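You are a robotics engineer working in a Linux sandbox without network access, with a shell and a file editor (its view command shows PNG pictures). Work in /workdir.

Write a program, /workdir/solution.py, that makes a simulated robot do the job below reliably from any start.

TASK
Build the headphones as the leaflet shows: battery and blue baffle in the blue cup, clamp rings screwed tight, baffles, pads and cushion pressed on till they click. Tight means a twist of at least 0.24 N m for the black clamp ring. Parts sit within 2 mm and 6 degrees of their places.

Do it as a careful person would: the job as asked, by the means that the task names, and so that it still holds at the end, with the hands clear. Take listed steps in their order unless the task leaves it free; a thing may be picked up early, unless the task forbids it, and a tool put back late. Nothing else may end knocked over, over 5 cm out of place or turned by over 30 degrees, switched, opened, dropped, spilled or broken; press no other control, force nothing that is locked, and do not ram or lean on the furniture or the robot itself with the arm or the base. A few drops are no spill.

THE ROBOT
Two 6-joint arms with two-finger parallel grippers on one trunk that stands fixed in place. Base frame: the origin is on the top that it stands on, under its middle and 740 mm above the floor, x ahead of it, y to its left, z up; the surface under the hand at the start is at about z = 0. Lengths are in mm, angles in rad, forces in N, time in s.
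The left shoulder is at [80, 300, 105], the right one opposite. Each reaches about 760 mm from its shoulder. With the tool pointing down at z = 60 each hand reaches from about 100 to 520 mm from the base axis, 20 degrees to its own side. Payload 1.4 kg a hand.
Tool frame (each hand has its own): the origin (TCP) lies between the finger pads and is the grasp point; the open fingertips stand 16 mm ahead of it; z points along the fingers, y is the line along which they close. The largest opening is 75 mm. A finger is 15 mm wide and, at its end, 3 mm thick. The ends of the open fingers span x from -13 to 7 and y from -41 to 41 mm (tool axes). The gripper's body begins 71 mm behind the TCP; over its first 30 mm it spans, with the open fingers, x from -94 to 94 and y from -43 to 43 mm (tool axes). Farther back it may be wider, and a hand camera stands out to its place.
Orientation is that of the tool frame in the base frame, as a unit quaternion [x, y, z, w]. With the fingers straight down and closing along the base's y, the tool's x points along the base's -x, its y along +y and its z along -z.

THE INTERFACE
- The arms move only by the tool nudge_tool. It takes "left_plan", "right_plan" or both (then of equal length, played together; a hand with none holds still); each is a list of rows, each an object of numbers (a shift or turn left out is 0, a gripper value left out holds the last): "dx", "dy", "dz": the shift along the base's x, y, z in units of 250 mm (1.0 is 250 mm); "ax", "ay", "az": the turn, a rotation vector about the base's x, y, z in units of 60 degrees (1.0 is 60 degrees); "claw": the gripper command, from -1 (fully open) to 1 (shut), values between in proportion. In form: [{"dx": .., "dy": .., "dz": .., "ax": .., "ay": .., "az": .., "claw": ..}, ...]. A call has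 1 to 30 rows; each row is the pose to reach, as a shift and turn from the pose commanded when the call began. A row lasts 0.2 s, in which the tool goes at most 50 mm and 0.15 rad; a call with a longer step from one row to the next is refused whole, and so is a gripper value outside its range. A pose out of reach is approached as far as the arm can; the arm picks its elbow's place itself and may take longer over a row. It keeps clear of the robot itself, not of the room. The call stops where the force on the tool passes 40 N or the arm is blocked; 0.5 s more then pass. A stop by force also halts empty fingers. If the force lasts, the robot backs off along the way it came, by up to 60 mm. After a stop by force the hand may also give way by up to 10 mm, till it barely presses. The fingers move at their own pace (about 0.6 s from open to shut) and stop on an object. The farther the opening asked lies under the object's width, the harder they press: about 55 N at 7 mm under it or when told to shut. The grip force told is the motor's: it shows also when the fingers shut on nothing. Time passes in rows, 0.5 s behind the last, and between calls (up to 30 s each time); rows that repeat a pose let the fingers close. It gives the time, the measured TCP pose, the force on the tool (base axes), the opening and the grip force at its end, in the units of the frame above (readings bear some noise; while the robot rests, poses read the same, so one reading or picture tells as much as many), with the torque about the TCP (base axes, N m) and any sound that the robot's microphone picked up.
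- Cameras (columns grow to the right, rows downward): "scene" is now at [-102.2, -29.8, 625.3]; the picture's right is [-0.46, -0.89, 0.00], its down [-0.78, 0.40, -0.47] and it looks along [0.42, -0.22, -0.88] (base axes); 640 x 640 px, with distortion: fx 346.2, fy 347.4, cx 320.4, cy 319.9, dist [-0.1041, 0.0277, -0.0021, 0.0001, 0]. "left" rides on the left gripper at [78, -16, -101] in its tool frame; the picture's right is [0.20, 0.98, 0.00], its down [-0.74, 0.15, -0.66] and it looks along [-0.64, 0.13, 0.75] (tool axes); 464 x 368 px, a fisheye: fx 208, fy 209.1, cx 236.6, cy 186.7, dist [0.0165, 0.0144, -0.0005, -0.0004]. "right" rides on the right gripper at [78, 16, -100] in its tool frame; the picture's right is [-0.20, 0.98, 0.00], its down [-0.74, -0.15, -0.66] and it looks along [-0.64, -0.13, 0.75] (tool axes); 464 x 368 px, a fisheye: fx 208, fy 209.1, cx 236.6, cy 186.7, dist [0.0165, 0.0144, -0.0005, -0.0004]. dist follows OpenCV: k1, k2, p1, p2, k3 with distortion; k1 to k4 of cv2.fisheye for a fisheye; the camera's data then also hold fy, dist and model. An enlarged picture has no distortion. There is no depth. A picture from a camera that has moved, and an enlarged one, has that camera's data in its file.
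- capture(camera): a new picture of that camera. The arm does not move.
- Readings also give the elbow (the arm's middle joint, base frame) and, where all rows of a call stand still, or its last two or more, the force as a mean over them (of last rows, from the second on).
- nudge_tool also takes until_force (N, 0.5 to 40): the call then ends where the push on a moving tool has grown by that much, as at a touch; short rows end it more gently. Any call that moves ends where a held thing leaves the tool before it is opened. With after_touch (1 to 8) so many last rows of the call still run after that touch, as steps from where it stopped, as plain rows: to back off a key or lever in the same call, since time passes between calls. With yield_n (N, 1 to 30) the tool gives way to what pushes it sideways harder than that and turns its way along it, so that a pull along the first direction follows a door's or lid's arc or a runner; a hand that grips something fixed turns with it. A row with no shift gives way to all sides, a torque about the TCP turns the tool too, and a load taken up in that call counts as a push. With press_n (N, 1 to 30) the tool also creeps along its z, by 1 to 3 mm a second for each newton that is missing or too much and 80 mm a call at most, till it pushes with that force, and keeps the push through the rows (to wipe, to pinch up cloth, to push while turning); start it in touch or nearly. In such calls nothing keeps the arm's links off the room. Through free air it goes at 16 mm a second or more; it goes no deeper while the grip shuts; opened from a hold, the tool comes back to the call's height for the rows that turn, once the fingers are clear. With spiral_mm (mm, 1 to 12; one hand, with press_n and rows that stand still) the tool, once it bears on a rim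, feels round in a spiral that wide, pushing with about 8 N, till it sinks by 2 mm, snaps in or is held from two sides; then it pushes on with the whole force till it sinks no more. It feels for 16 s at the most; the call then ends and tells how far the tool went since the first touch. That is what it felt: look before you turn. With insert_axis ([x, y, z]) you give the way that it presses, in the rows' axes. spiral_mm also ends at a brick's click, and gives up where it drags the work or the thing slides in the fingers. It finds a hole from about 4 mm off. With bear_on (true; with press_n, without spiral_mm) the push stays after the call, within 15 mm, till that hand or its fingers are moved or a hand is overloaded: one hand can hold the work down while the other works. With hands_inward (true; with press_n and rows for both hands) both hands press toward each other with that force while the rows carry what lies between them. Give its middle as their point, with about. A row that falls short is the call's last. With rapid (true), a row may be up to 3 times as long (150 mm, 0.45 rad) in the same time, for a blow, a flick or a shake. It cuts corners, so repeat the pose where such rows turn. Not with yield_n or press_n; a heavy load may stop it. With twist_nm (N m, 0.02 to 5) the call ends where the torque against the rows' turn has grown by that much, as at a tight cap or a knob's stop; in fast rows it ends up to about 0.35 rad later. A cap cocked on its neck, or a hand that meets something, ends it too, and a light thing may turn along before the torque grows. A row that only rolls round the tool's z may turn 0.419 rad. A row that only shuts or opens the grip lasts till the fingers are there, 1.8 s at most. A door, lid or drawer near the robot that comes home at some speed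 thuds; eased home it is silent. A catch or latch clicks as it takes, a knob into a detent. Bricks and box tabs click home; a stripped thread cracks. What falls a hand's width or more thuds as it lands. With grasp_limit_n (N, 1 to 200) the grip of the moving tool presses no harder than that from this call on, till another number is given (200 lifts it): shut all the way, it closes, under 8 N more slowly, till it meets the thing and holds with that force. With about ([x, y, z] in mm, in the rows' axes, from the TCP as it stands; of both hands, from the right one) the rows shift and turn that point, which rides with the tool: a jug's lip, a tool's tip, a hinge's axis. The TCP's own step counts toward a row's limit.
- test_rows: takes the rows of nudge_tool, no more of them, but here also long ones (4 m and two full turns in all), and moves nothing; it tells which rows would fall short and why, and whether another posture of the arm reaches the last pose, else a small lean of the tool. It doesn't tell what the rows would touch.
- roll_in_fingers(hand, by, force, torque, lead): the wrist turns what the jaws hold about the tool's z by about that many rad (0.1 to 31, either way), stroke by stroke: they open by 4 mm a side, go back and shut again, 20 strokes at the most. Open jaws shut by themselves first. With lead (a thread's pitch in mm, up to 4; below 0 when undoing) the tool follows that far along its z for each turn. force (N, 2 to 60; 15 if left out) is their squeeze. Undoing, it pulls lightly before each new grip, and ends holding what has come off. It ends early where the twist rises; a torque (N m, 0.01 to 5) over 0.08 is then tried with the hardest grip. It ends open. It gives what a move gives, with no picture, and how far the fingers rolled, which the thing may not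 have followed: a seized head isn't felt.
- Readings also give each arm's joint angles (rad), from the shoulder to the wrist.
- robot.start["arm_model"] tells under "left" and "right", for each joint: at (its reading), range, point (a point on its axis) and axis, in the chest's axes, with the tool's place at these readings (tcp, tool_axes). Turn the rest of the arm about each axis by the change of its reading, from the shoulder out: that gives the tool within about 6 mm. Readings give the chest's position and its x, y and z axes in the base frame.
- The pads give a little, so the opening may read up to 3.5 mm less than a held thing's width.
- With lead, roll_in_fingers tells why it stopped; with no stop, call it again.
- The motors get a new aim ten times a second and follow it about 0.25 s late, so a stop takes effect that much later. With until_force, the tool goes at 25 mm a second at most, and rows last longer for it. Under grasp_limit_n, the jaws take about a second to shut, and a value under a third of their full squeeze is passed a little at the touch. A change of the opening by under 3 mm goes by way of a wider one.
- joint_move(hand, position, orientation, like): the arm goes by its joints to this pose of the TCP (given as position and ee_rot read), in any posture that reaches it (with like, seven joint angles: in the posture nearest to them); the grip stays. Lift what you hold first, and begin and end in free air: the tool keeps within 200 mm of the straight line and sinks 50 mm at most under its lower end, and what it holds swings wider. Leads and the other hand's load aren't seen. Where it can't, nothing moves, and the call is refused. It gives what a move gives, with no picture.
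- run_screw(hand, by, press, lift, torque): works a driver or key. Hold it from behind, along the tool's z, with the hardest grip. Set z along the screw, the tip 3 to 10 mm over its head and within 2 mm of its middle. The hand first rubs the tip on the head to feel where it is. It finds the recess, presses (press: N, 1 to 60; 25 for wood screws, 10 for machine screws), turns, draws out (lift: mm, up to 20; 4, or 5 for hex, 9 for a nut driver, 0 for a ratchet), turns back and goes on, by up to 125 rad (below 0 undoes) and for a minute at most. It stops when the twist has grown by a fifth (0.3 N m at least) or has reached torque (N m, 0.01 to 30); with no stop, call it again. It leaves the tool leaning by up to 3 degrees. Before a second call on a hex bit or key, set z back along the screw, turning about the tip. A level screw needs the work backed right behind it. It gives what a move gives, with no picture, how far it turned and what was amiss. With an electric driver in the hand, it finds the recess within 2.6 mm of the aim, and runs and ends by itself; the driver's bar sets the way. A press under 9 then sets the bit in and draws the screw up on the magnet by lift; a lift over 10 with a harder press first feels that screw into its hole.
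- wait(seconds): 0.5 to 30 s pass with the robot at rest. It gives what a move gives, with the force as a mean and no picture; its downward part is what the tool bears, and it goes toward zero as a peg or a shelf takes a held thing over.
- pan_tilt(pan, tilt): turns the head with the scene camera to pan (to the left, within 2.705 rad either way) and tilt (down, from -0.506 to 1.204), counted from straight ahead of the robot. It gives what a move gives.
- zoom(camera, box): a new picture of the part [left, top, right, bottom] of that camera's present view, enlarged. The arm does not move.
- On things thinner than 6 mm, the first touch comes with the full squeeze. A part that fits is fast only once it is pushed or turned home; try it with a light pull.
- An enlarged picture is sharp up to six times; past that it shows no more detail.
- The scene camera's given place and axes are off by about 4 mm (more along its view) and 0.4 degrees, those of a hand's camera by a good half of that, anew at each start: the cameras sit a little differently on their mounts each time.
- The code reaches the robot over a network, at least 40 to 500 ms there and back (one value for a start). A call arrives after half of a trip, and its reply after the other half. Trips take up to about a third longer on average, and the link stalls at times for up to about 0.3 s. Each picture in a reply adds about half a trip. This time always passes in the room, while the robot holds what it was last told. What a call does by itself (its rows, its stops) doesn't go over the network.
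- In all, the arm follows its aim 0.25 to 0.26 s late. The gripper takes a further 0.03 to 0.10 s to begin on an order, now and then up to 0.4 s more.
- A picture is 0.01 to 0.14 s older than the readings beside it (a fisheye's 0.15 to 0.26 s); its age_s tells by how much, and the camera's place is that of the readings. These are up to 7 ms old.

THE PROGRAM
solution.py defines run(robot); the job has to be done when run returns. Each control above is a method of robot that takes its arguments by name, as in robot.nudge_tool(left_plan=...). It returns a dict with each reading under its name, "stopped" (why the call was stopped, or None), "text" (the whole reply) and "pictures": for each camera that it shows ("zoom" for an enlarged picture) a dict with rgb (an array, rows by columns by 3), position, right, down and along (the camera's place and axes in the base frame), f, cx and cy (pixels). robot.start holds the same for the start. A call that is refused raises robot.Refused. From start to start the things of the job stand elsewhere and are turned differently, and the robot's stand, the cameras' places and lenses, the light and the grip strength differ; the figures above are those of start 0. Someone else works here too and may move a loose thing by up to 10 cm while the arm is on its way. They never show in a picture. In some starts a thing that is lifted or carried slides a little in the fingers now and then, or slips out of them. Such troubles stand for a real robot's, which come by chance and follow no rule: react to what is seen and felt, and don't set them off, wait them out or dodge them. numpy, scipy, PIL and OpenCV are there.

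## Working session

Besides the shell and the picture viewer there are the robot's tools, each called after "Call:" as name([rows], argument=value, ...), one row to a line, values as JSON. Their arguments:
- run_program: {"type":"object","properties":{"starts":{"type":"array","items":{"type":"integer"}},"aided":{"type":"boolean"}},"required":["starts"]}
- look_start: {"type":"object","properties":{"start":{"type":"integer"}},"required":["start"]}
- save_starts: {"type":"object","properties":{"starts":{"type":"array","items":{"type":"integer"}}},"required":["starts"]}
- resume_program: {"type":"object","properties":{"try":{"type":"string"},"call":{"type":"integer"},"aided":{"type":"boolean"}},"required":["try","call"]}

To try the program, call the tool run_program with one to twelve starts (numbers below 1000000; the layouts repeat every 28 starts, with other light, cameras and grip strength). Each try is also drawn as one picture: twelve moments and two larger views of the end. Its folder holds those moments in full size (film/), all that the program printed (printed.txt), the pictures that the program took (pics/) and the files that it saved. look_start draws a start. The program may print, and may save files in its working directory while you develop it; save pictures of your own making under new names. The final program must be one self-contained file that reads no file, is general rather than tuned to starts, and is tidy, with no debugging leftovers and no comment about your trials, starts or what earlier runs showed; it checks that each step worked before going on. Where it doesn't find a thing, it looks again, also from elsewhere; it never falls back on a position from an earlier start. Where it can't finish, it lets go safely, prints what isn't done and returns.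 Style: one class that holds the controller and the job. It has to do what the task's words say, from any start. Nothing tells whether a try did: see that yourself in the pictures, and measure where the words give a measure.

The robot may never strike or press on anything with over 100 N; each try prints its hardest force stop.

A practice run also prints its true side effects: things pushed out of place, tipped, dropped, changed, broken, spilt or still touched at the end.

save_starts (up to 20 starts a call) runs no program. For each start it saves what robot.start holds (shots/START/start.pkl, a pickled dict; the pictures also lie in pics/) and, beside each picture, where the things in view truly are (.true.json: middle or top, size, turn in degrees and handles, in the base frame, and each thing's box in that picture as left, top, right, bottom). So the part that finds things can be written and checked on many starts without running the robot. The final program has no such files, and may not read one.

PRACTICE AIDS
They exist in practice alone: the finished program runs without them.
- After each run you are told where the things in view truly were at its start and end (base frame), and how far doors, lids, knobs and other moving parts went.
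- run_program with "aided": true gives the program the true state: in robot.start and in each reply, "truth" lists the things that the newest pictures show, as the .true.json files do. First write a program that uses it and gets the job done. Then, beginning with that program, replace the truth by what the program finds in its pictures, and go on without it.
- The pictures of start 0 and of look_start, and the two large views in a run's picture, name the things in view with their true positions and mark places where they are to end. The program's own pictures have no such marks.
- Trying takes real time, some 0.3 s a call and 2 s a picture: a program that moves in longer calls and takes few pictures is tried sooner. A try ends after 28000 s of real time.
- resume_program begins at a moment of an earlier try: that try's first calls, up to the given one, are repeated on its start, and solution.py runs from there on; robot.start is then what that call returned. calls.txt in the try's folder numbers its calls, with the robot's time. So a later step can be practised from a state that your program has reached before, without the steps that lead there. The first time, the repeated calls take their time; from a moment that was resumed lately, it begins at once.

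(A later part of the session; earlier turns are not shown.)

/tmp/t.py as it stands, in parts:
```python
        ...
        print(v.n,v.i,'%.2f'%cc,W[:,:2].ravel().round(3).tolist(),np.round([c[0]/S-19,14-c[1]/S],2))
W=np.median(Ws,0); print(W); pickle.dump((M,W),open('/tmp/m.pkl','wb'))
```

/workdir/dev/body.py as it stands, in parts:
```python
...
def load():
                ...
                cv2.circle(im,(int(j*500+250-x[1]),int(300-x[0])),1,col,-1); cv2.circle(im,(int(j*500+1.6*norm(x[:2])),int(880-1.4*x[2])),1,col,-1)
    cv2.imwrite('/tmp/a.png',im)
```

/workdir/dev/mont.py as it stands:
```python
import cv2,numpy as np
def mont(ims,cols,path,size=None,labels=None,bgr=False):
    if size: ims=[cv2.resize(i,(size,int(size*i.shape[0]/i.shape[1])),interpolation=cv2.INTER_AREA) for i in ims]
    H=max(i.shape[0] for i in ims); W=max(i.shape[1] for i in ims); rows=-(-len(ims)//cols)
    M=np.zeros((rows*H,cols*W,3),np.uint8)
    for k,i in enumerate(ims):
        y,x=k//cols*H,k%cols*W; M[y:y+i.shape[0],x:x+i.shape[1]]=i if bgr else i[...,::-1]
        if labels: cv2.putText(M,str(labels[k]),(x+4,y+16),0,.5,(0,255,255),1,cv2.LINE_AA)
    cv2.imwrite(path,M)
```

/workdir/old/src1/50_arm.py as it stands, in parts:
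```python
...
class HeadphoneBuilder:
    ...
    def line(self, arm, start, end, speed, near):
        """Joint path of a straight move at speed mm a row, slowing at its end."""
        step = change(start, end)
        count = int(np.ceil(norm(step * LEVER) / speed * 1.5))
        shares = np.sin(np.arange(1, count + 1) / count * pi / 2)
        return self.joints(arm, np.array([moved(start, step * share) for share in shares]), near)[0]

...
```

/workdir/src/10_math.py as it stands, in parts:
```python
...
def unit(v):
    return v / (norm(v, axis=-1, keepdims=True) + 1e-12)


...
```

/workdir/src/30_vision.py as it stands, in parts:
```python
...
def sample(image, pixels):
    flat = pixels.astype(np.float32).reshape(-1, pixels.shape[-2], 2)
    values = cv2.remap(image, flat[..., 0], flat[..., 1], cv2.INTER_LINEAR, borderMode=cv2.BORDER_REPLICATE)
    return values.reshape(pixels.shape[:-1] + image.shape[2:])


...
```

```bash
cd /workdir && cat src/90_job.py; cat dev/lab.py
```

```text
    # ------------------------------------------------------------ handling

    def choose(self, name, place):
        """The part for a place: one that already lies there, else the one on that side."""
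        if self.missing(name) > 0:
            self.survey(name)
        if self.missing(name) > 0:          # it is nowhere else to be seen, so it may have fallen into its place
            self.note(name, self.place_pose(place) @ KINDS[name].seat, 0)
        parts = [part for part in self.loose if part.name == name]
        if not parts:
            raise Setback(f'no {name} is to be seen')
        return max(parts, key=lambda part: (self.place_at(middle(part)) == place, middle(part)[1] * PLACES[place][1, 3]))

    def approach(self, part, goal):
        """Brings a hand over a part.  Returns the grip to take, the part's pose as seen, and the pose at which it
        has to be set down on its way (None if that grip takes it to its goal)."""
        for _ in range(4):
            options, stop = self.ways(part, goal)
            if not options and not part.sure:
                self.see(self.hover(self.arms, middle(part), (65, 100)), part)
                continue
            option, known = self.travel(options), part.sure
            seen = self.see(option.arm, part)
            T = part.pose @ option.hold
            if norm(change(option.pose, T) * LEVER) < 30:
                if self.strain(option.arm, T[None], option.opening, part)[0] < option.pick + 1.5:
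                    return option, seen, stop
                self.shunned += [(option.arm, option.pose)] * known
        raise Setback(f'no sure grip on the {part.name}')

    def grasp(self, part, option, seen):
        """Grips a part from just over it, after one more look."""
        arm, T = option.arm, seen @ option.hold
        above = carry(seen, part.kind.skin)[:, 2].max() - carry(T, TIP)[2] + 8
        self.glide(arm, backed_off(T, above), 12)
        seen = self.see(arm, part)
        if norm(change(T, seen @ option.hold) * LEVER) > 12:
            raise Setback(f'the {part.name} has moved')
        self.glide(arm, seen @ option.hold, 4)
        self.settle(arm, seen @ option.hold)
        self.jaws(arm, 0)
        arm.part, arm.held, arm.width, part.sure = part, option.tip @ inv(self.tool(arm)) @ seen, option.width, False
        self.feel(arm)

    def lift(self, arm):
        """Lifts the part in a hand a little, and finds how it sits between the fingers."""
        kind = arm.part.kind
        self.glide(arm, pose((0, 0, 22)) @ self.tool(arm), 7)
        self.feel(arm)
        T = self.tool(arm) @ arm.held
        view = self.look(arm, carry(T, kind.middle), kind.radius + 12)
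        found = locate(view, kind, [T], 5, (1.5, 1.5, 1.5, .04, .04, .04))
        if found.score > .35:
            arm.held = inv(self.tool(arm)) @ found.pose

    def bring(self, arm, goals, rise):
        """Carries the part in a hand to rise mm over the handiest of some poses, and returns that."""
        poses = goals @ inv(arm.held)
        costs = self.strain(arm, poses, arm.width + 3, arm.part, 4) + np.arange(len(poses)) / 500
        choice = self.travel(self.ranked(arm, poses, costs, rise))
        self.feel(arm)
        return choice.pose @ arm.held

    def let_go(self, arm):
        """Opens the fingers a little, draws them off the part and opens them fully.  A part that pops out as they
        open is pressed in again.  A finger that is under the part is drawn out low, so as not to tip it."""
        x, y, z = self.tool(arm)[:3, 1]
        under = abs(z) > .35
        for tries_left in 2, 1, 0:
            clicked = self.clicked
            self.relax(arm)
            self.jaws(arm, arm.width + (8 if under else 5))
            if self.clicked or not clicked or not tries_left:
                break
            self.jaws(arm, 0)
            self.press(arm, self.tool(arm))
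        arm.part.pose, arm.part = self.tool(arm) @ arm.held, None
        if under:
            ahead = unit(np.array([x, y, 0]) * z) + self.tool(arm)[:3, 2]
            self.glide(arm, pose(unit(ahead) * -14) @ self.tool(arm), 4)
        self.glide(arm, backed_off(self.tool(arm), RISE - 2), 8)
        self.jaws(arm, 75)

    def set_down(self, arm, goals):
        """Sets the part in a hand down at the handiest of some poses, feeling for what bears it."""
        kind = arm.part.kind
        goal = self.bring(arm, pose((0, 0, 1.5)) @ goals, 15)
        self.check_hold(arm, self.look(arm, carry(self.tool(arm) @ arm.held, kind.middle), kind.radius + 12))
        T = aligned(kind, pose((0, 0, -1.5)) @ goal, self.tool(arm) @ arm.held) @ inv(arm.held)
        self.glide(arm, T, 3)
        for _ in range(4):
            self.follow(arm, self.trace(arm, [T] * 3), push=5)
            rise = carry(self.tool(arm) - T, TIP)[2]
            if abs(rise) < 1.6:
                break
            T = pose((0, 0, rise)) @ T
        self.let_go(arm)

    def put_aside(self, arm):
        """Sets the part in a hand down on a free spot of the board, as it hangs."""
        part = arm.part
        part.pose = self.tool(arm) @ arm.held
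        hanging = pose(-middle(part)) @ part.pose
        self.set_down(arm, np.array([self.rest(part.kind, pose(spot) @ yaw(k * pi / 3) @ hanging)
                                     for spot in self.free_spots(part)[:80] for k in range(6)]))

    def press(self, arm, T):
        """Presses down at a tool pose, ever harder, till something clicks."""
        for force in 8, 14, 20, 26:
            if not self.clicked:
                self.follow(arm, self.trace(arm, [T] * 3), push=force)

    def insert(self, arm, place):
        """Seats the part in a hand.  While it is seen to stay proud or aside, lifts it and allows for that drift."""
        kind, drift = arm.part.kind, np.zeros(3)
        self.bring(arm, self.place_pose(place) @ kind.seat @ symmetries(kind), kind.entry + 12)
        self.glide(arm, pose((0, 0, kind.entry + 6)) @ self.sight(arm, place, 1), 3)
        T = self.sight(arm, place, .5)
        for tolerance in 1.1, 1.2, 1.3, 1.5, 1.7:
            T = pose(-drift) @ T
            if place == 'band':             # the cushion's thick side, which hangs lower, is led by the band
                for shift in (-2, 0, 29), (-2, 0, 22), (1.5, 0, 21):
                    self.glide(arm, pose(shift) @ T, 2)
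                self.wiggle(arm, T, 21, 12)
                self.glide(arm, pose((0, 0, -2)) @ T, 2)
            else:
                self.wiggle(arm, T, kind.entry + 3.5, kind.proud - 3)
            self.doubt[30:, 30:] += spread(.7, .7, .006)
            if kind.clicks:
                self.press(arm, self.tool(arm))
            if self.clicked == kind.clicks:  # it has clicked in; or a ring has caught its thread, and tugs at it
                return
            T = self.sight(arm, place, .5)
            off = change(T @ arm.held, self.tool(arm) @ arm.held)[:3]
            if not kind.clicks and max(norm(off[:2]), off[2] - kind.proud) < tolerance + kind.proud / 3:
                return
            drift = np.clip(drift + off * [.7, .7, 0], -2.5, 2.5)
            self.glide(arm, pose((0, 0, kind.entry + 6) - drift) @ T, 3)
        raise Setback(f'the {arm.part.name} does not go into its place')

    def look_over(self, place):
        """Brings an empty hand over a place."""
        return self.hover(self.arms, carry(self.place_pose(place), OVER), (65, 110))

    def assemble(self, name, place):
        """Brings a part to its place, by way of a stopover if no one grip can, and checks that it sits there."""
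        kind = KINDS[name]
        for arm in self.arms:
            if arm.part:                    # after a setback: begin anew, with a free view of the place
                self.put_aside(arm)
                self.watch(self.look_over(place), place, 1)
        for _ in range(6):
            part = self.choose(name, place)
            there = self.place_at(middle(part)) == place
            if there and (self.clicked if kind.clicks else self.examine(self.look_over(place), part, place, 1)):
                break
            option, seen, stop = self.approach(part, self.place_pose(place) @ kind.seat)
            arm = option.arm
            self.grasp(part, option, seen)
            if there and kind.clicks and stop is None:      # it may only lack a push
                self.press(arm, self.tool(arm))
            if not (kind.clicks and self.clicked):
                self.lift(arm)
                if stop is not None:
                    self.set_down(arm, stop @ symmetries(kind))
                    self.shunned.append((None, stop))
                    continue
                self.insert(arm, place)
            self.let_go(arm)
            if self.clicked if kind.clicks else self.examine(arm, part, place, .7):
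                break
        else:
            raise Setback(f'the {name} does not get to its place')
        self.drop(part)
        if place != 'band' and kind.seat[2, 3] > 20:
            self.models[place] = shape(*self.models[place].solids, *shifted(kind.model, kind.seat[:3, 3], kind.clicks))

    # ------------------------------------------------------------ screwing

    def ring_poses(self, arm, place):
        """Upright tool poses round the ring of a cup, 0.1 rad apart, in the order in which they screw it down."""
        ring = self.place_pose(place) @ KINDS['ring'].seat
        outward = np.arctan2(*(ring[:2, 3] - arm.chain.base)[::-1])
        grip = grip_pose(pose((0, 0, 7)), 0)
        return np.array([pose(ring[:3, 3]) @ yaw(outward - angle) @ grip for angle in np.arange(-13, 14) * .1])

    def grip_ring(self, arm, place, share):
        """Brings the open fingers to the beginning of a stroke and shuts them on the ring."""
        self.watch(arm, place, share)
        poses = self.ring_poses(arm, place)
        self.glide(arm, poses[0], 5)
        self.settle(arm, poses[0])
        self.jaws(arm, 0, 25)
        if abs(arm.opening - 53) > 4:
            raise Setback('the clamp ring is not between the fingers')
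        self.follow(arm, self.trace(arm, poses[[0, 0]]), push=10)
        return poses

    def screw(self, place):
        """Runs the ring of a cup down, bearing on it so that its baffle stays clicked in, and tightens it."""
        arm = min(self.arms, key=lambda arm: norm(self.place_pose(place)[:2, 3] - arm.chain.base))
        self.travel([Record(arm=arm, pose=self.ring_poses(arm, place)[0], rise=25, opening=64)])
        stiff = False
        for stroke in range(12):
            poses = self.grip_ring(arm, place, .7 if stroke else 1)
            if stiff:                       # the proof: a slow short turn has to meet the full twist
                path = self.trace(arm, [moved(poses[0], change(poses[0], poses[1]) * .4 * k) for k in range(1, 21)])
                tight = self.follow(arm, path, push=10, twist_nm=PROOF_TWIST)
            else:
                tight = self.follow(arm, self.trace(arm, poses[1:]), push=10, twist_nm=RUN_TWIST)
            done, stiff = stiff and tight, tight
            self.doubt[30:, 30:] += spread(.7, .7, .008)
            self.press(arm, self.tool(arm))
            self.relax(arm)
            self.jaws(arm, 64)
            if done and self.clicked:
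                break
            here = norm(change(poses, self.tool(arm))[:, 3:], axis=1).argmin()
            self.follow(arm, self.trace(arm, pose((0, 0, 3)) @ poses[here::-1]))
        else:
            raise Setback('a clamp ring does not get tight')
        self.glide(arm, pose((0, 0, 35)) @ self.tool(arm), 8)
        self.anchor(arm)
        self.models[place] = shape(*self.models[place].solids, *CLAMP)
        self.watch(arm, place, 1)

    # ------------------------------------------------------------ the job

    def is_home(self, arm):
        """Whether the part in a hand has clicked in or is down in its cup, and so may not be lifted."""
        kind, T = arm.part.kind, self.tool(arm) @ arm.held
        gap = min(norm((T - self.place_pose(place) @ kind.seat)[:3, 3]) for place in TINT)
        return self.clicked if kind.clicks else gap < kind.proud + 2.5

    def recover(self):
        """After a setback: lets go of what isn't properly held, and draws low hands up."""
        for part in self.loose:
            part.sure = False
        for arm in self.arms:
            if arm.part and (abs(arm.opening + 1 - arm.width) > 5 or self.is_home(arm)):
                part, arm.part = arm.part, None
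                part.pose = self.rest(part.kind, self.tool(arm) @ arm.held)
            if not arm.part and arm.opening < 70:
                self.jaws(arm, arm.opening + 8)
            x, y, z = carry(self.tool(arm), TIP) - [*arm.chain.base, 0]
            if z < 70:                      # an arm that is stretched out can't go straight up
                self.shift(arm, (*unit(np.array([x, y])) * -15 * (np.hypot(x, y) > 430), 40))
            if arm.adrift:
                self.anchor(arm)

    def attempt(self, action, *arguments):
        """Does a step, anew after each setback."""
        self.shunned = []
        for tries_left in range(7, -1, -1):
            try:
                if tries_left < 7:
                    self.recover()
                return action(*arguments)
            except Setback:
                if not tries_left:
                    raise

    def prepare(self):
        if self.board is None:
            for arm in self.arms:
                self.anchor(arm)
            self.find_frame()
        for arm in self.arms:
            if not arm.calibrated:
                self.calibrate(arm)
        self.survey(self.steps[0][0])

    def withdraw(self):
        for arm in self.arms:
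            if arm.part:
                self.put_aside(arm)
        for arm in self.arms:
            self.park(arm)

    def do_steps(self):
        while self.steps:
            name, place = self.steps[0]
            if name == 'screw':
                self.attempt(self.screw, place)
            else:
                self.clicked = not KINDS[name].clicks
                self.attempt(self.assemble, name, place)
            self.steps.pop(0)

    def build(self):
        try:
            self.attempt(self.prepare)
            self.do_steps()
            print('The headphones are built.')
        except Setback as setback:
            print(f'Gave up, as {setback}.  Not done:', ', '.join(f'{name} ({place})' for name, place in self.steps))
        try:
            self.recover()
            if self.board is not None:
                self.attempt(self.withdraw)
        except Setback as setback:
            print(f'The hands are not drawn back, as {setback}.')


def run(robot):
    HeadphoneBuilder(robot).build()
from core import *
import time,traceback
NAMES={'battery':'battery','module':'module','felt':'felt','blue baffle':'blue baffle','red baffle':'red baffle','driver':'driver','grille':'grille','clamp':'ring','ear pad':'pad','cushion':'cushion'}
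D6=np.array([1,1,1,57.3,57.3,57.3])
def kind_of(t): return next((n for k,n in NAMES.items() if k in t['name']),None)
def true_pose(t):
    n=kind_of(t); return pose(t['centre'])@yaw(np.radians(t['yaw'])+(pi/2 if n=='cushion' else 0))@pose(-KINDS[n].middle)
class Base(HeadphoneBuilder):
    def __init__(s,robot):
        s.start_log(robot); super().__init__(robot)
    def start_log(s,robot):
        s.log=[]; s.views=[]; s.truth=robot.start.get('truth'); s.n=int(os.getcwd().split('start')[-1].split('_')[0]); s.f=open('log.txt','w'); s.tag=''
    def p(s,*a): print('[%d %.0f]'%(len(s.log),s.readings['time_s']),*a,file=s.f,flush=True)
    def call(s,c,**k):
        r=super().call(c,**k)
        if r.get('truth'): s.truth=r['truth']
        s.log.append(dict(c=c,k=k,r={a:b for a,b in r.items() if a!='pictures'},q=[a.q for a in s.arms],aim=[a.aim for a in s.arms]))
        known=('taken','time_s','left_','right_','chest','head','text','pictures','truth','stopped')
        ex={a:b for a,b in r.items() if not a.startswith(known) and 'joints allow' not in a and 'times; it has' not in a}
        if c!='test_rows' and (ex or r.get('stopped')): s.p('  !',c,r.get('stopped'),ex)
        if c=='test_rows' and 'fall short' in r['text']: s.p('  ! test',r['text'][:160])
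        return r
    def picture(s,camera,view,point=None,radius=None):
        v=super().picture(camera,view,point,radius); v.i=len(s.log); v.raw=v.lens['rgb']; s.last_view=v; fn=sys._getframe(2).f_code.co_name
        arm=[a for a in s.arms if a.name==camera]
        s.views.append(dict(i=v.i,cam=camera,pose=v.pose,lens={k:x for k,x in v.lens.items() if k!='rgb'},tag=s.tag,fn=fn,point=point,qs=[a.q for a in s.arms],error=s.error,truth=s.truth,**(dict(q=arm[0].q,tool=s.tool(arm[0]),mount=arm[0].mount,opening=arm[0].opening,held=arm[0].held) if arm else {})))
        return v
    def show(s,v,items,tag=''): cv2.imwrite('v%03d_%s.jpg'%(v.i,tag),drawv(v,items,1,v.rgb.shape[0]!=640)[...,::-1],[1,88])
    def save(s): pickle.dump(dict(log=s.log,views=s.views,board=s.board,error=s.error,doubt=s.doubt,chains=[a.chain for a in s.arms]),open('data.pkl','wb'))

def loadrun(name):
    d='/workdir/runs/'+name; D=Record(**pickle.load(open(d+'/data.pkl','rb'))); D.dir=d; D.n=int(name.split('start')[-1].split('_')[0]); return D
def getv(D,m):
    f=sorted(glob.glob(D.dir+'/pics/*.png'),key=lambda f:int(os.path.basename(f).split('_')[0]))[-len(D.views):][[x['i'] for x in D.views].index(m['i'])]; raw=cv2.imread(f)[...,::-1].copy()
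    v=Record(**m); v.raw=raw; v.lens=dict(v.lens,rgb=raw); v.rgb=cv2.GaussianBlur(raw.astype(np.float32),(0,0),.7); v.blockers=[]; v.softened={}
    if 'tool' in m: v.blockers=[lambda p:hand_distance(carry(inv(m['tool']),p),m['opening'])-.6]
    return v

STATE=('error','doubt','arms','board','leaflet','loose','models','steps','clicked','shunned')
class Lab(Base):
    """the real program with logging, pictures and checkpoints"""
    stop_at=None; patience=5
    @classmethod
    def make(cls,robot):
        if robot.start['time_s']<1: return cls(robot)
        b=cls.__new__(cls); b.start_log(robot); b.robot=robot
        fs=glob.glob('/workdir/runs/*_start%d/ck/*.pkl'%b.n); f=min(fs,key=lambda f:(round(abs(float(os.path.basename(f)[:-4])-robot.start['time_s']),1),-os.path.getmtime(f)))
        st=pickle.load(open(f,'rb')); robot.start.setdefault('pictures',{})['scene']=st.pop('scene'); b.__dict__.update(st); b.read(robot.start); b.p('resumed',f,b.steps[:1]); b.resumed=True
        if 'leaflet' not in st: b.leaflet=b.board@LEAFLET_AT
        for p in b.loose: p.kind=KINDS[p.name]
        return b
    def ck(s):
        os.makedirs('ck',exist_ok=True); st={k:getattr(s,k) for k in STATE}; st['scene']={'position':s.robot.start['pictures']['scene']['position']}
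        pickle.dump(st,open('ck/%.1f.pkl'%s.readings['time_s'],'wb'))
    def attempt(s,action,*a):
        if action.__name__=='prepare' and getattr(s,'resumed',0): return
        if s.stop_at is not None and len(STEPS)-len(s.steps)>=s.stop_at and a: raise Setback('stop_at')
        if a: s.call('wait',seconds=.5); s.ck()
        s.p('STEP',action.__name__,*a,'cpu %.0f'%time.process_time()); s.tag=str(a[0] if a else '')
        n=[0]
        def act(*a):
            try: return action(*a)
            except Setback as e:
                s.p('SETBACK',e,[f.name for f in traceback.extract_tb(e.__traceback__)][2:-1]); n[0]+=1
                if n[0]>=s.patience: raise KeyError('patience')
                raise
        return super().attempt(act,*a)
    def near(s,name,p,r=60): return [(t['centre'],t['tilt']) for t in s.truth or [] if kind_of(t)==name and norm(np.array(t['centre'][:2])-p[:2])<r]
    def fit_frame(s,v,g): r=super().fit_frame(v,g); s.p('frame',r[0][:2,3],'%.2f %.2f'%(np.degrees(np.arctan2(r[0][1,0],r[0][0,0])),r[1])); return r
    def survey(s,w):
        n=len(s.views); super().survey(w); s.p('survey',len(s.views)-n,'views; missing',{k:s.missing(k) for k in KINDS if s.missing(k)},[(p.name,round(float(p.merit),2)) for p in s.loose if p.merit<1.4])
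    def find_fingers(s,arm): m=arm.mount; r=super().find_fingers(arm); s.p('fingers',arm.name,r,change(m,arm.mount)[:3],'%.2f'%arm.fingers); return r
    def fix(s,arm,v,*a):
        place=min(PLACES,key=lambda p:norm((s.place_pose(p)-s.tool(arm))[:2,3])); wide=v.lens.get('model')=='fisheye'
        T=inv(s.place_pose(place))@s.tool(arm); r=super().fix(arm,v,*a); d=change(T,inv(s.place_pose(place))@s.tool(arm))*D6
        s.p(' fix','W' if wide else 'c',place,r,'%.2f %d'%(LAST[0].score,LAST[0].count),d[:3].round(1),'%.1f'%norm(d[3:]),'F',(s.error[30:]*[1,1,57.3]).round(1))
        s.views[-1].update(fixed=v.pose,frame=s.frame_pose(),left=len(s.steps))
        if wide or not arm.part: s.show(v,[(frame_shape(s.models),s.frame_pose())],'fix')
        return r
    def see(s,arm,part):
        P=part.pose; n=len(s.views); s.first=None
        try: r=super().see(arm,part); s.p(' see',part.name,arm.name,'%.2f'%LAST[0].score,(change(P,r)*D6).round(1),'tilt %.0f'%np.degrees(tilt(r)),'dz %.1f'%(r-s.rest(part.kind,r))[2,3]); s.views[-1].update(name=part.name,found=r,guess=P); s.show(s.last_view,[(part.kind.model,r)],'see'); return r
        except Setback: s.p(' see FAILED',part.name,middle(part),s.near(part.name,middle(part),150)); raise
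    def approach(s,part,goal):
        o,seen,stop=r=super().approach(part,goal); s.p(' option',o.arm.name,'cost %.1f pick %.1f pitch %.2f'%(o.cost,o.pick,tilt(o.hold@pose(turn=(pi,0,0)))),'at',middle(part).round(),'stop',None if stop is None else stop[:3,3].round()); return r
    def lift(s,a):
        H=a.held; part=a.part; super().lift(a); s.p(' held %.2f'%LAST[0].score,(change(H,a.held)*D6).round(1),a.opening); s.views[-1].update(name=part.name,found=s.tool(a)@a.held); s.show(s.last_view,[(part.kind.model,s.tool(a)@a.held)],'held')
    def check_hold(s,arm,v):
        H=arm.held
        try: super().check_hold(arm,v)
        finally:
            s.hold_score=LAST[0].score
            if arm.held is not H: s.p(' SLID',(change(H,arm.held)*D6).round(1))
    def sight(s,arm,place,share):
        try: T=super().sight(arm,place,share); s.p(' off %.2f'%s.hold_score,(change(T@arm.held,s.tool(arm)@arm.held)*D6).round(1)); return T
        finally: v=s.last_view; v.blockers=v.blockers[:1]; s.show(v,[(arm.part.kind.model,s.tool(arm)@arm.held)],'sight')
    def examine(s,arm,part,place,share):
        r=super().examine(arm,part,place,share); K=part.kind; S=aligned(K,s.place_pose(place)@K.seat,part.pose)
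        s.p('EXAMINE',part.name,r,'%.2f'%LAST[0].score,(change(S,part.pose)*D6).round(1),s.near(part.name,S[:3,3])); s.show(s.last_view,[(K.model,part.pose)],'exam'); return r
    def grip_ring(s,arm,place,share):
        r=super().grip_ring(arm,place,share); s.p(' ring',arm.name,arm.opening,[(t['name'][:6],t['centre'],t['yaw']) for t in s.truth or [] if ('clamp' in t['name'] or 'baffle' in t['name']) and norm(np.array(t['centre'][:2])-s.place_pose(place)[:2,3])<30]); return r
    def follow(s,arm,path,*a,**k):
        q=arm.q; r=super().follow(arm,path,*a,**k)
        if 'twist_nm' in k: s.p(' stroke',k['twist_nm'],r,'dq6 %.2f'%(arm.q[5]-q[5]),s.readings[arm.name+'_torque'],s.readings[arm.name+'_force'])
        return r
import core
LAST=[None]; _fit=core.fit
def _logged(*a,**k): LAST[0]=_fit(*a,**k); return LAST[0]
core.fit=_logged
def lab_run(robot,stop_at=None,cls=Lab):
    b=cls.make(robot); b.stop_at=stop_at
    try: b.build()
    except Exception: b.p(traceback.format_exc()[-1200:])
    finally:
        b.p('END cpu %.0f'%time.process_time(),b.steps[:1]); b.save(); robot.pan_tilt(pan=2.5,tilt=-.5)
```

```bash
cd /workdir && cat /tmp/t.py; ls -la /tmp/m.pkl dev/bat.pkl; cat dev/core.py; cat dev/mk; python3 - <<'E'
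import pickle,cv2,numpy as np
M,W=pickle.load(open('/tmp/m.pkl','rb')); print(M.shape,M.min(),M.max())
A=(M-M.min())/(M.max()-M.min())*255
A=cv2.resize(A.astype(np.uint8),None,fx=3,fy=3,interpolation=cv2.INTER_CUBIC)
if A.ndim==2: A=cv2.cvtColor(A,cv2.COLOR_GRAY2BGR)
for x in range(0,510,20):
    cv2.line(A,(x*3,0),(x*3,8),(0,0,255),1); cv2.putText(A,str(x),(x*3+1,20),0,.35,(0,0,255),1)
for y in range(0,220,20):
    cv2.line(A,(0,y*3),(8,y*3),(0,0,255),1); cv2.putText(A,str(y),(10,y*3+4),0,.35,(0,0,255),1)
cv2.imwrite('/tmp/a.png',A)
E
```

```text
from lab import *
K=KINDS['battery']; VS=pickle.load(open('dev/bat.pkl','rb')); S=20
x,y=np.meshgrid(np.arange(-19,19,1/S),np.arange(14,-14,-1/S)); P=np.stack([x,y,0*x+9],-1)
def rect(v,T):
    g=np.log(sample(v.raw.astype(np.float32),project(v,carry(T,P))).mean(-1)+10); return cv2.GaussianBlur(g,(0,0),1.5)-cv2.GaussianBlur(g,(0,0),18)
ref=[v for v in VS if v.n==113 and v.fn=='lift'][0]; R=rect(ref,ref.found)
box=(slice(14*S-110,14*S+110),slice(19*S-200,19*S+310)); M=R[box]
def align(g,M):
    c=cv2.matchTemplate(g,M,cv2.TM_CCOEFF_NORMED); j,i=np.unravel_index(c.argmax(),c.shape); W=np.array([[1,0,i],[0,1,j]],np.float32)
    cc,W=cv2.findTransformECC(M,g,W,cv2.MOTION_AFFINE,(3,100,1e-6),None,5); return cc,W
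acc=[]
for v in VS:
    if v.fn=='lift':
        try: g=rect(v,v.found); cc,W=align(g,M)
        except cv2.error: continue
        if cc>.85: a=cv2.warpAffine(g,W,M.shape[::-1],flags=cv2.INTER_LINEAR|cv2.WARP_INVERSE_MAP); acc.append(a/a.std())
M=np.mean(acc,0).astype(np.float32); print(len(acc)); Ws=[]
for v in VS:
    if v.fn=='watch' and v.opening>60 and hasattr(v,'frame') and v.t['centre'][2]==20 and v.t['tilt']==0:
        T=v.frame@PLACES['blue']@K.seat; cc,W=align(rect(v,T),M); c=W@[255,110,1]; Ws.append(W)
        print(v.n,v.i,'%.2f'%cc,W[:,:2].ravel().round(3).tolist(),np.round([c[0]/S-19,14-c[1]/S],2))
W=np.median(Ws,0); print(W); pickle.dump((M,W),open('/tmp/m.pkl','wb'))
-rw-r--r-- 1 agent agent   449021 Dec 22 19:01 /tmp/m.pkl
-rw-r--r-- 1 agent agent 79011191 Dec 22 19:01 dev/bat.pkl
import glob,pickle,sys,os
_src=''.join(open(f).read() for f in sorted(glob.glob('/workdir/src/*.py')))
import linecache; linecache.cache['SRC']=(len(_src),None,_src.splitlines(True),'SRC'); exec(compile(_src,'SRC','exec'))
from mont import mont
np.set_printoptions(precision=2,suppress=True,linewidth=220)
def V(c):
    v=Record(lens={k:c[k] for k in c if k!='rgb'},raw=c['rgb'],rgb=cv2.GaussianBlur(c['rgb'].astype(np.float32),(0,0),.7),pose=axes_pose(c['position'],[c['right'],c['down'],c['along']]),blockers=[])
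    return v
def drawv(v,items,scale=1.5,flip=True):
    im=cv2.resize(np.clip(getattr(v,'raw',v.rgb),0,255).astype(np.uint8),None,fx=scale,fy=scale,interpolation=cv2.INTER_CUBIC)
    for m,T in items:
        rows=outline(v,m,T) if isinstance(m,Record) else m
        if not len(rows): continue
        for u,w in zip((project(v,carry(T,rows[:,:3]))+.5)*scale-.5,rows[:,6:9]): cv2.circle(im,(int(u[0]*16),int(u[1]*16)),12,(0,255,0) if w.any() else (255,0,255),-1,cv2.LINE_AA,4)
    return np.ascontiguousarray(im[::-1,::-1]) if flip else im
def loadv(tag):
    C=[]
    for n in(2,22,23,14):
        for p in pickle.load(open(f'/workdir/runs/006_start{n}/data.pkl','rb'))['pics']:
            if tag in p['tag']: v=V(p); v.n=n; v.P=p['P']; v.tag=p['tag']; v.true=[t for t in p['truth'] if norm(np.array(t['centre'])-p['P'])<3]; C.append(v)
    return C
def bundle(C,build,g,free,its=6,prior=spread(20,20,20,.1,.1,.1),reaches=(4,3,2,2,1.5,1.5,1.5,1.5,1.5,1.5),quiet=False):
    """C: views with .T ; build(g dict)->shape"""
    g=dict(g); ng=len(free); h=np.array([.01]*3+[1e-4]*3)
    def pts(m,v,T,idx,flip):
        e=m.edges[idx]; sight=unit(e[:,:3]-carry(inv(T),v.pose[:3,3])); side=unit(np.cross(e[:,3:6],sight))*flip
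        return e[:,:3]+e[:,12:13]*side
    for it in range(its):
        n=ng+6*len(C); A=np.zeros((n,n)); B=np.zeros(n); rs=[]; m=build(g); ms=[]
        for k in free:
            for d in(.002,-.002,.0002,-.0002):
                mm=build({**g,k:g[k]+d})
                if len(mm.edges)==len(m.edges): break
            ms.append((mm,d))
        for k,v in enumerate(C):
            T=v.T; rows=outline(v,m,T,2000); U,N,ok=find_edges(v,rows,T,reaches[it]); ok=ok>1.5; rows,U,N=rows[ok],U[ok],N[ok]
            e=m.edges; sight=unit(e[:,:3]-carry(inv(T),v.pose[:3,3])); side=unit(np.cross(e[:,3:6],sight)); fl=np.where(dot(side,e[:,6:9]+e[:,9:12])<0,-1,1)[:,None]
            from scipy.spatial import cKDTree
            idx=cKDTree(e[:,:3]+e[:,12:13]*side*fl).query(rows[:,:3])[1]
            f=lambda x,mm:dot(project(v,carry(T@pose(x[:3],x[3:]),pts(mm,v,T,idx,fl[idx])))-U,N)
            z=np.zeros(6); r=f(z,m); J=np.stack([(f(z,mm)-r)/d for mm,d in ms]+[(f(np.eye(6)[j]*h[j],m)-r)/h[j] for j in range(6)],1)
            w=1/(1+(r/max(reaches[it]/3,.5))**2); I=np.r_[:ng,ng+6*k:ng+6*k+6]
            A[np.ix_(I,I)]+=J.T@(J*w[:,None]); B[I]+=J.T@(w*r); rs.append(r)
        A+=np.diag(np.r_[np.ones(ng)*2,np.tile(1/np.diag(prior),len(C))]); x=-np.linalg.solve(A,B)
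        for j,k in enumerate(free): g[k]+=x[j]
        for k,v in enumerate(C): v.T=v.T@pose(x[ng+6*k:ng+6*k+3],x[ng+6*k+3:ng+6*k+6])
    sd=np.sqrt(np.diag(inv(A))[:ng])
    print(', '.join('%s=%.2f(%.2f)'%(k,g[k],s) for k,s in zip(free,sd)),'med',np.median(abs(np.concatenate(rs))).round(3)); return g
def multi(v,m,T,prior,starts,reach=50):
    o=[fit(v,m,slide(v,m,T@s,reach),prior,most=150) for s in starts]; b=max(o,key=lambda f:f.score)
    return fit(v,m,b.pose,prior,(3,2,1.5))
def bundle2(C,build,g,free,reaches=(5,4,3,2,2,1.5,1.5,1.5),sig=(1.,1,1,.004,.004,1e-4),common=(5,5,5,.003,.003,1e-4),only=None):
    """views carry .T0 (nominal pose of the shape); poses = T0 * (common + own)"""
    from scipy.spatial import cKDTree
    g=dict(g); ng=len(free); h=np.array([.01]*3+[1e-4]*3); X=np.array([getattr(v,'x',np.zeros(6)) for v in C]); c=X.mean(0); W=1/np.square(sig); g={k:x+.0137 for k,x in g.items()}
    def pts(m,v,T,idx,flip):
        e=m.edges[idx]; sight=unit(e[:,:3]-carry(inv(T),v.pose[:3,3])); return e[:,:3]+e[:,12:13]*unit(np.cross(e[:,3:6],sight))*flip
    for reach in reaches:
        n=ng+6+6*len(C); A=np.zeros((n,n)); B=np.zeros(n); rs=[]; m=build(g); ms=[]
        for k in free:
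            for d in(.002,-.002,.0002,-.0002):
                mm=build({**g,k:g[k]+d})
                if len(mm.edges)==len(m.edges): break
            ms.append((mm,d))
        for k,v in enumerate(C):
            P=lambda x:v.T0@pose(x[:3],x[3:]); T=P(X[k]); rows=outline(v,m,T,2000); U,N,ok=find_edges(v,rows,T,reach); ok=ok>1.5; rows,U,N=rows[ok],U[ok],N[ok]
            e=m.edges; sight=unit(e[:,:3]-carry(inv(T),v.pose[:3,3])); side=unit(np.cross(e[:,3:6],sight)); fl=np.where(dot(side,e[:,6:9]+e[:,9:12])<0,-1,1)[:,None]
            idx=cKDTree(e[:,:3]+e[:,12:13]*side*fl).query(rows[:,:3])[1]
            f=lambda x,mm:dot(project(v,carry(P(X[k]+x),pts(mm,v,T,idx,fl[idx])))-U,N)
            z=np.zeros(6); r=f(z,m); J=np.stack([(f(z,mm)-r)/d for mm,d in ms]+[(f(np.eye(6)[j]*h[j],m)-r)/h[j] for j in range(6)],1)
            w=.3/(1+(r/max(reach/3,.5))**2); o=ng+6+6*k; I=np.r_[:ng,o:o+6]; A[np.ix_(I,I)]+=J.T@(J*w[:,None]); B[I]+=J.T@(w*r); rs.append(r)
            Jp=np.c_[-np.eye(6),np.eye(6)]; I=np.r_[ng:ng+6,o:o+6]; A[np.ix_(I,I)]+=Jp.T@(Jp*W[:,None]); B[I]+=Jp.T@(W*(X[k]-c))
        A[:ng,:ng]+=np.eye(ng); A[ng:ng+6,ng:ng+6]+=np.diag(1/np.square(common)); B[ng:ng+6]+=c/np.square(common); x=-np.linalg.solve(A,B)
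        for j,k in enumerate(free): g[k]+=x[j]
        c=c+x[ng:ng+6]; X=X+x[ng+6:].reshape(-1,6)
    for v,x in zip(C,X): v.x=x; v.T=v.T0@pose(x[:3],x[3:])
    sd=np.sqrt(np.diag(inv(A))[:ng]); print(', '.join('%s=%.2f(%.2f)'%(k,g[k],s) for k,s in zip(free,sd)),'med',np.median(abs(np.concatenate(rs))).round(3),'common',c*[1,1,1,57,57,57],'sd',X.std(0)*[1,1,1,57,57,57]); return g
def section(C,rr,zz,path,scale=14,near=None):
    """edge evidence for circles (r,z) about the shape's axis"""
    a=np.linspace(0,2*pi,120,endpoint=False); R,Z=np.meshgrid(rr,zz); S=np.zeros(R.shape)
    for v in C:
        P=np.stack([R[...,None]*np.cos(a),R[...,None]*np.sin(a),Z[...,None]+0*a],-1); u=project(v,carry(v.T,P)); t=unit(np.roll(u,-1,2)-np.roll(u,1,2)); n=np.stack([t[...,1],-t[...,0]],-1)
        d=norm(sample(v.rgb,u+.6*n)-sample(v.rgb,u-.6*n),axis=-1); S+=np.sqrt(np.minimum(d,40)).mean(-1)
    S=(S-S.min())/np.ptp(S); k=scale*(rr[1]-rr[0]); im=cv2.applyColorMap(cv2.resize((S[::-1]**1.5*255).astype(np.uint8),None,fx=k,fy=k,interpolation=cv2.INTER_CUBIC),cv2.COLORMAP_INFERNO)
    for r in range(int(np.ceil(rr[0]/5))*5,int(rr[-1]),5): x=int((r-rr[0])*scale+k/2); cv2.line(im,(x,0),(x,im.shape[0]),(90,90,90)); cv2.putText(im,str(r),(x+2,12),0,.4,(255,255,255))
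    for z in range(int(np.ceil(zz[0]/5))*5,int(zz[-1]),5): y=int((zz[-1]-z)*scale+k/2); cv2.line(im,(0,y),(im.shape[1],y),(90,90,90)); cv2.putText(im,str(z),(2,y-2),0,.4,(255,255,255))
    cv2.imwrite(path,im)
#!/usr/bin/env python3
"""solution.py = src + lab logging in one file"""
import glob,re
src=''.join(open(f).read() for f in sorted(glob.glob('/workdir/src/*.py')))
core=open('/workdir/dev/core.py').read(); lab=open('/workdir/dev/lab.py').read()
draw=core[core.index('def drawv'):core.index('def loadv')]
lab=lab.replace('from core import *\n','').replace('import core\n','').replace('core.fit','fit').replace('patience=5','patience=7')
open('/workdir/solution.py','w').write("import os,sys,glob,pickle; os.environ['OMP_NUM_THREADS']=os.environ['OPENBLAS_NUM_THREADS']='1'\n"+src+'\nnp.set_printoptions(precision=2,suppress=True,linewidth=220)\n'+draw+lab+'def run(robot): lab_run(robot)\n')
(220, 510) -4.450033 1.8071826
```

View /tmp/a.png

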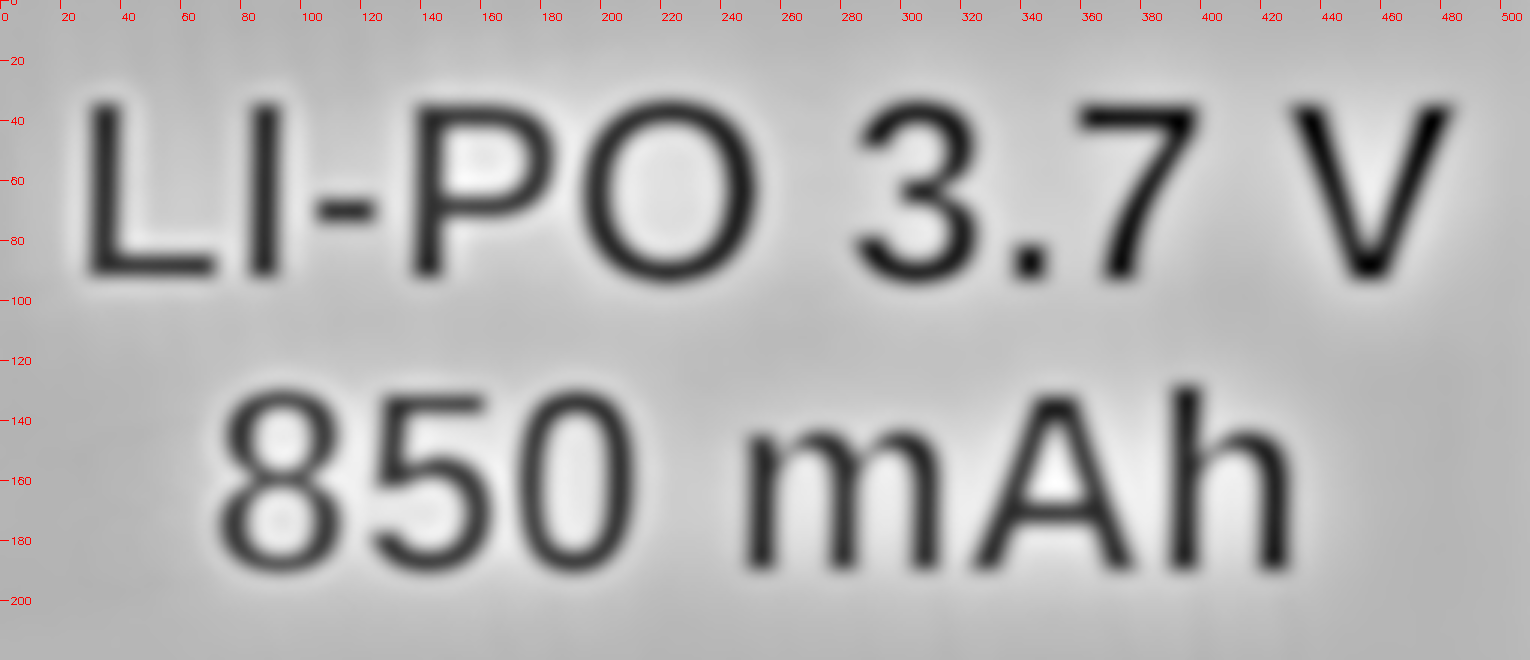

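```bash
cd /workdir && cat dev/held.py; export PYTHONPATH=$PYTHONPATH:dev; python3 - <<'E'
from lab import *
VS=pickle.load(open('dev/bat.pkl','rb'))
import collections
print(collections.Counter((v.fn,v.lens.get('model'),v.opening>60) for v in VS))
v=VS[3]; print(vars(v).keys()); print(v.t)
M,W=pickle.load(open('/tmp/m.pkl','rb')); print(W)
S=[[(35,38),(35,84)],[(42,88),(68,88)],[(88,38),(88,89)],[(109,70),(122,70)],[(143,89),(143,42)],[(150,38),(168,38)],[(150,69),(168,69)],[(198,55),(198,73)],[(248,55),(248,73)],[(214,37),(232,37)],[(214,90),(232,90)],
[(363,39),(390,39)],[(392,46),(373,84)],[(437,39),(452,82)],[(461,82),(477,39)],[(84,134),(102,134)],[(84,186),(102,186)],[(134,135),(159,135)],[(177,148),(177,172)],[(207,148),(207,172)],[(254,152),(254,187)],[(281,156),(281,187)],[(309,154),(309,187)],[(330,186),(346,142)],[(358,142),(373,186)],[(395,132),(395,187)],[(425,154),(425,187)]]
A=(M-M.min())/(M.max()-M.min())*255
A=cv2.cvtColor(cv2.resize(A.astype(np.uint8),None,fx=3,fy=3,interpolation=cv2.INTER_CUBIC),cv2.COLOR_GRAY2BGR)
out=[]
for s in S:
    s=np.array(s,float); t=unit(s[1]-s[0]); n=np.array([t[1],-t[0]])
    # centre on the dark line
    for k,(a,b) in enumerate([(0,.5),(.5,1)]):
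        pts=s[0]+np.linspace(a,b,8)[:,None]*(s[1]-s[0]); o=np.arange(-5,5.1,.25)
        pr=sample(M,pts[:,None]+o[:,None]*n).mean(0); 
        if k==0: d0=o[pr.argmin()]
        else: d1=o[pr.argmin()]
    s=s+np.outer([1.5*d0-.5*d1,1.5*d1-.5*d0] if norm(s[1]-s[0])>30 else [(d0+d1)/2]*2,n)
    cv2.line(A,tuple((s[0]*3+1).astype(int)),tuple((s[1]*3+1).astype(int)),(0,0,255),1)
    c=(np.c_[s,[1,1]]@W.T); mm=np.c_[c[:,0]/20-19,14-c[:,1]/20]
    out.append(tuple(np.round(mm.ravel()*10).astype(int).tolist()))
print(out)
cv2.imwrite('/tmp/a.png',A)
E
```

```text
from lab import *
from collections import defaultdict
R=defaultdict(list)
for d in sorted(glob.glob('/workdir/runs/%s_start*'%sys.argv[1])):
    D=loadrun(os.path.basename(d)); done=set()
    for m in D.views:
        if m['fn']=='watch' and m.get('held') is not None and m['opening']<60 and m['tag'] in KINDS and m['point'] is not None:
            K=KINDS[m['tag']]; T=m['fixed']@inv(m['mount'])@m['held']; c=carry(T,K.middle); key=m['held'].tobytes()
            t=[x for x in m['truth'] if kind_of(x)==m['tag'] and abs(x['centre'][2]-c[2])<9 and norm(np.array(x['centre'][:2])-c[:2])<25]
            if t and key not in done: done.add(key); R[m['tag']].append((D.n,round(c[2]-t[0]['centre'][2],1),round(np.degrees(tilt(T))-t[0]['tilt'])))
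for k,v in R.items(): z=np.array([x[1] for x in v]); print(k,'med %.1f sd %.1f'%(np.median(z),z.std()),' '.join('%d:%.1f/%d'%x for x in v if abs(x[1]-np.median(z))>1.2 or abs(x[2])>2),len(v))
Counter({('watch', None, False): 54, ('see', None, False): 31, ('watch', None, True): 22, ('lift', None, False): 14, ('set_down', None, False): 1})
dict_keys(['i', 'cam', 'pose', 'lens', 'tag', 'fn', 'point', 'qs', 'error', 'truth', 'q', 'tool', 'mount', 'opening', 'held', 'fixed', 'frame', 'left', 'raw', 'rgb', 'blockers', 'softened', 'n', 't'])
{'name': 'pouch battery', 'centre': [237.0, 134.0, 34.0], 'size': [36.0, 26.0, 9.0], 'yaw': -91.0, 'tilt': 1, 'foot_top_z': [29.0, 39.0]}
[[  1.01   0.01 175.89]
 [  0.     1.   163.49]]
[(-84, 39, -85, 16), (-80, 14, -67, 14), (-58, 39, -57, 14), (-47, 23, -40, 23), (-30, 13, -30, 37), (-26, 39, -17, 39), (-26, 24, -17, 24), (-2, 30, -1, 21), (22, 30, 22, 21), (6, 39, 15, 39), (6, 13, 15, 13), (81, 38, 95, 38), (95, 35, 86, 16), (118, 38, 125, 16), (131, 16, 138, 38), (-59, -9, -50, -9), (-59, -35, -50, -36), (-34, -9, -21, -9), (-12, -16, -12, -28), (2, -16, 3, -28), (27, -18, 27, -36), (40, -20, 40, -36), (54, -19, 54, -36), (65, -35, 72, -13), (79, -14, 86, -36), (98, -9, 98, -36), (112, -20, 112, -36)]
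```

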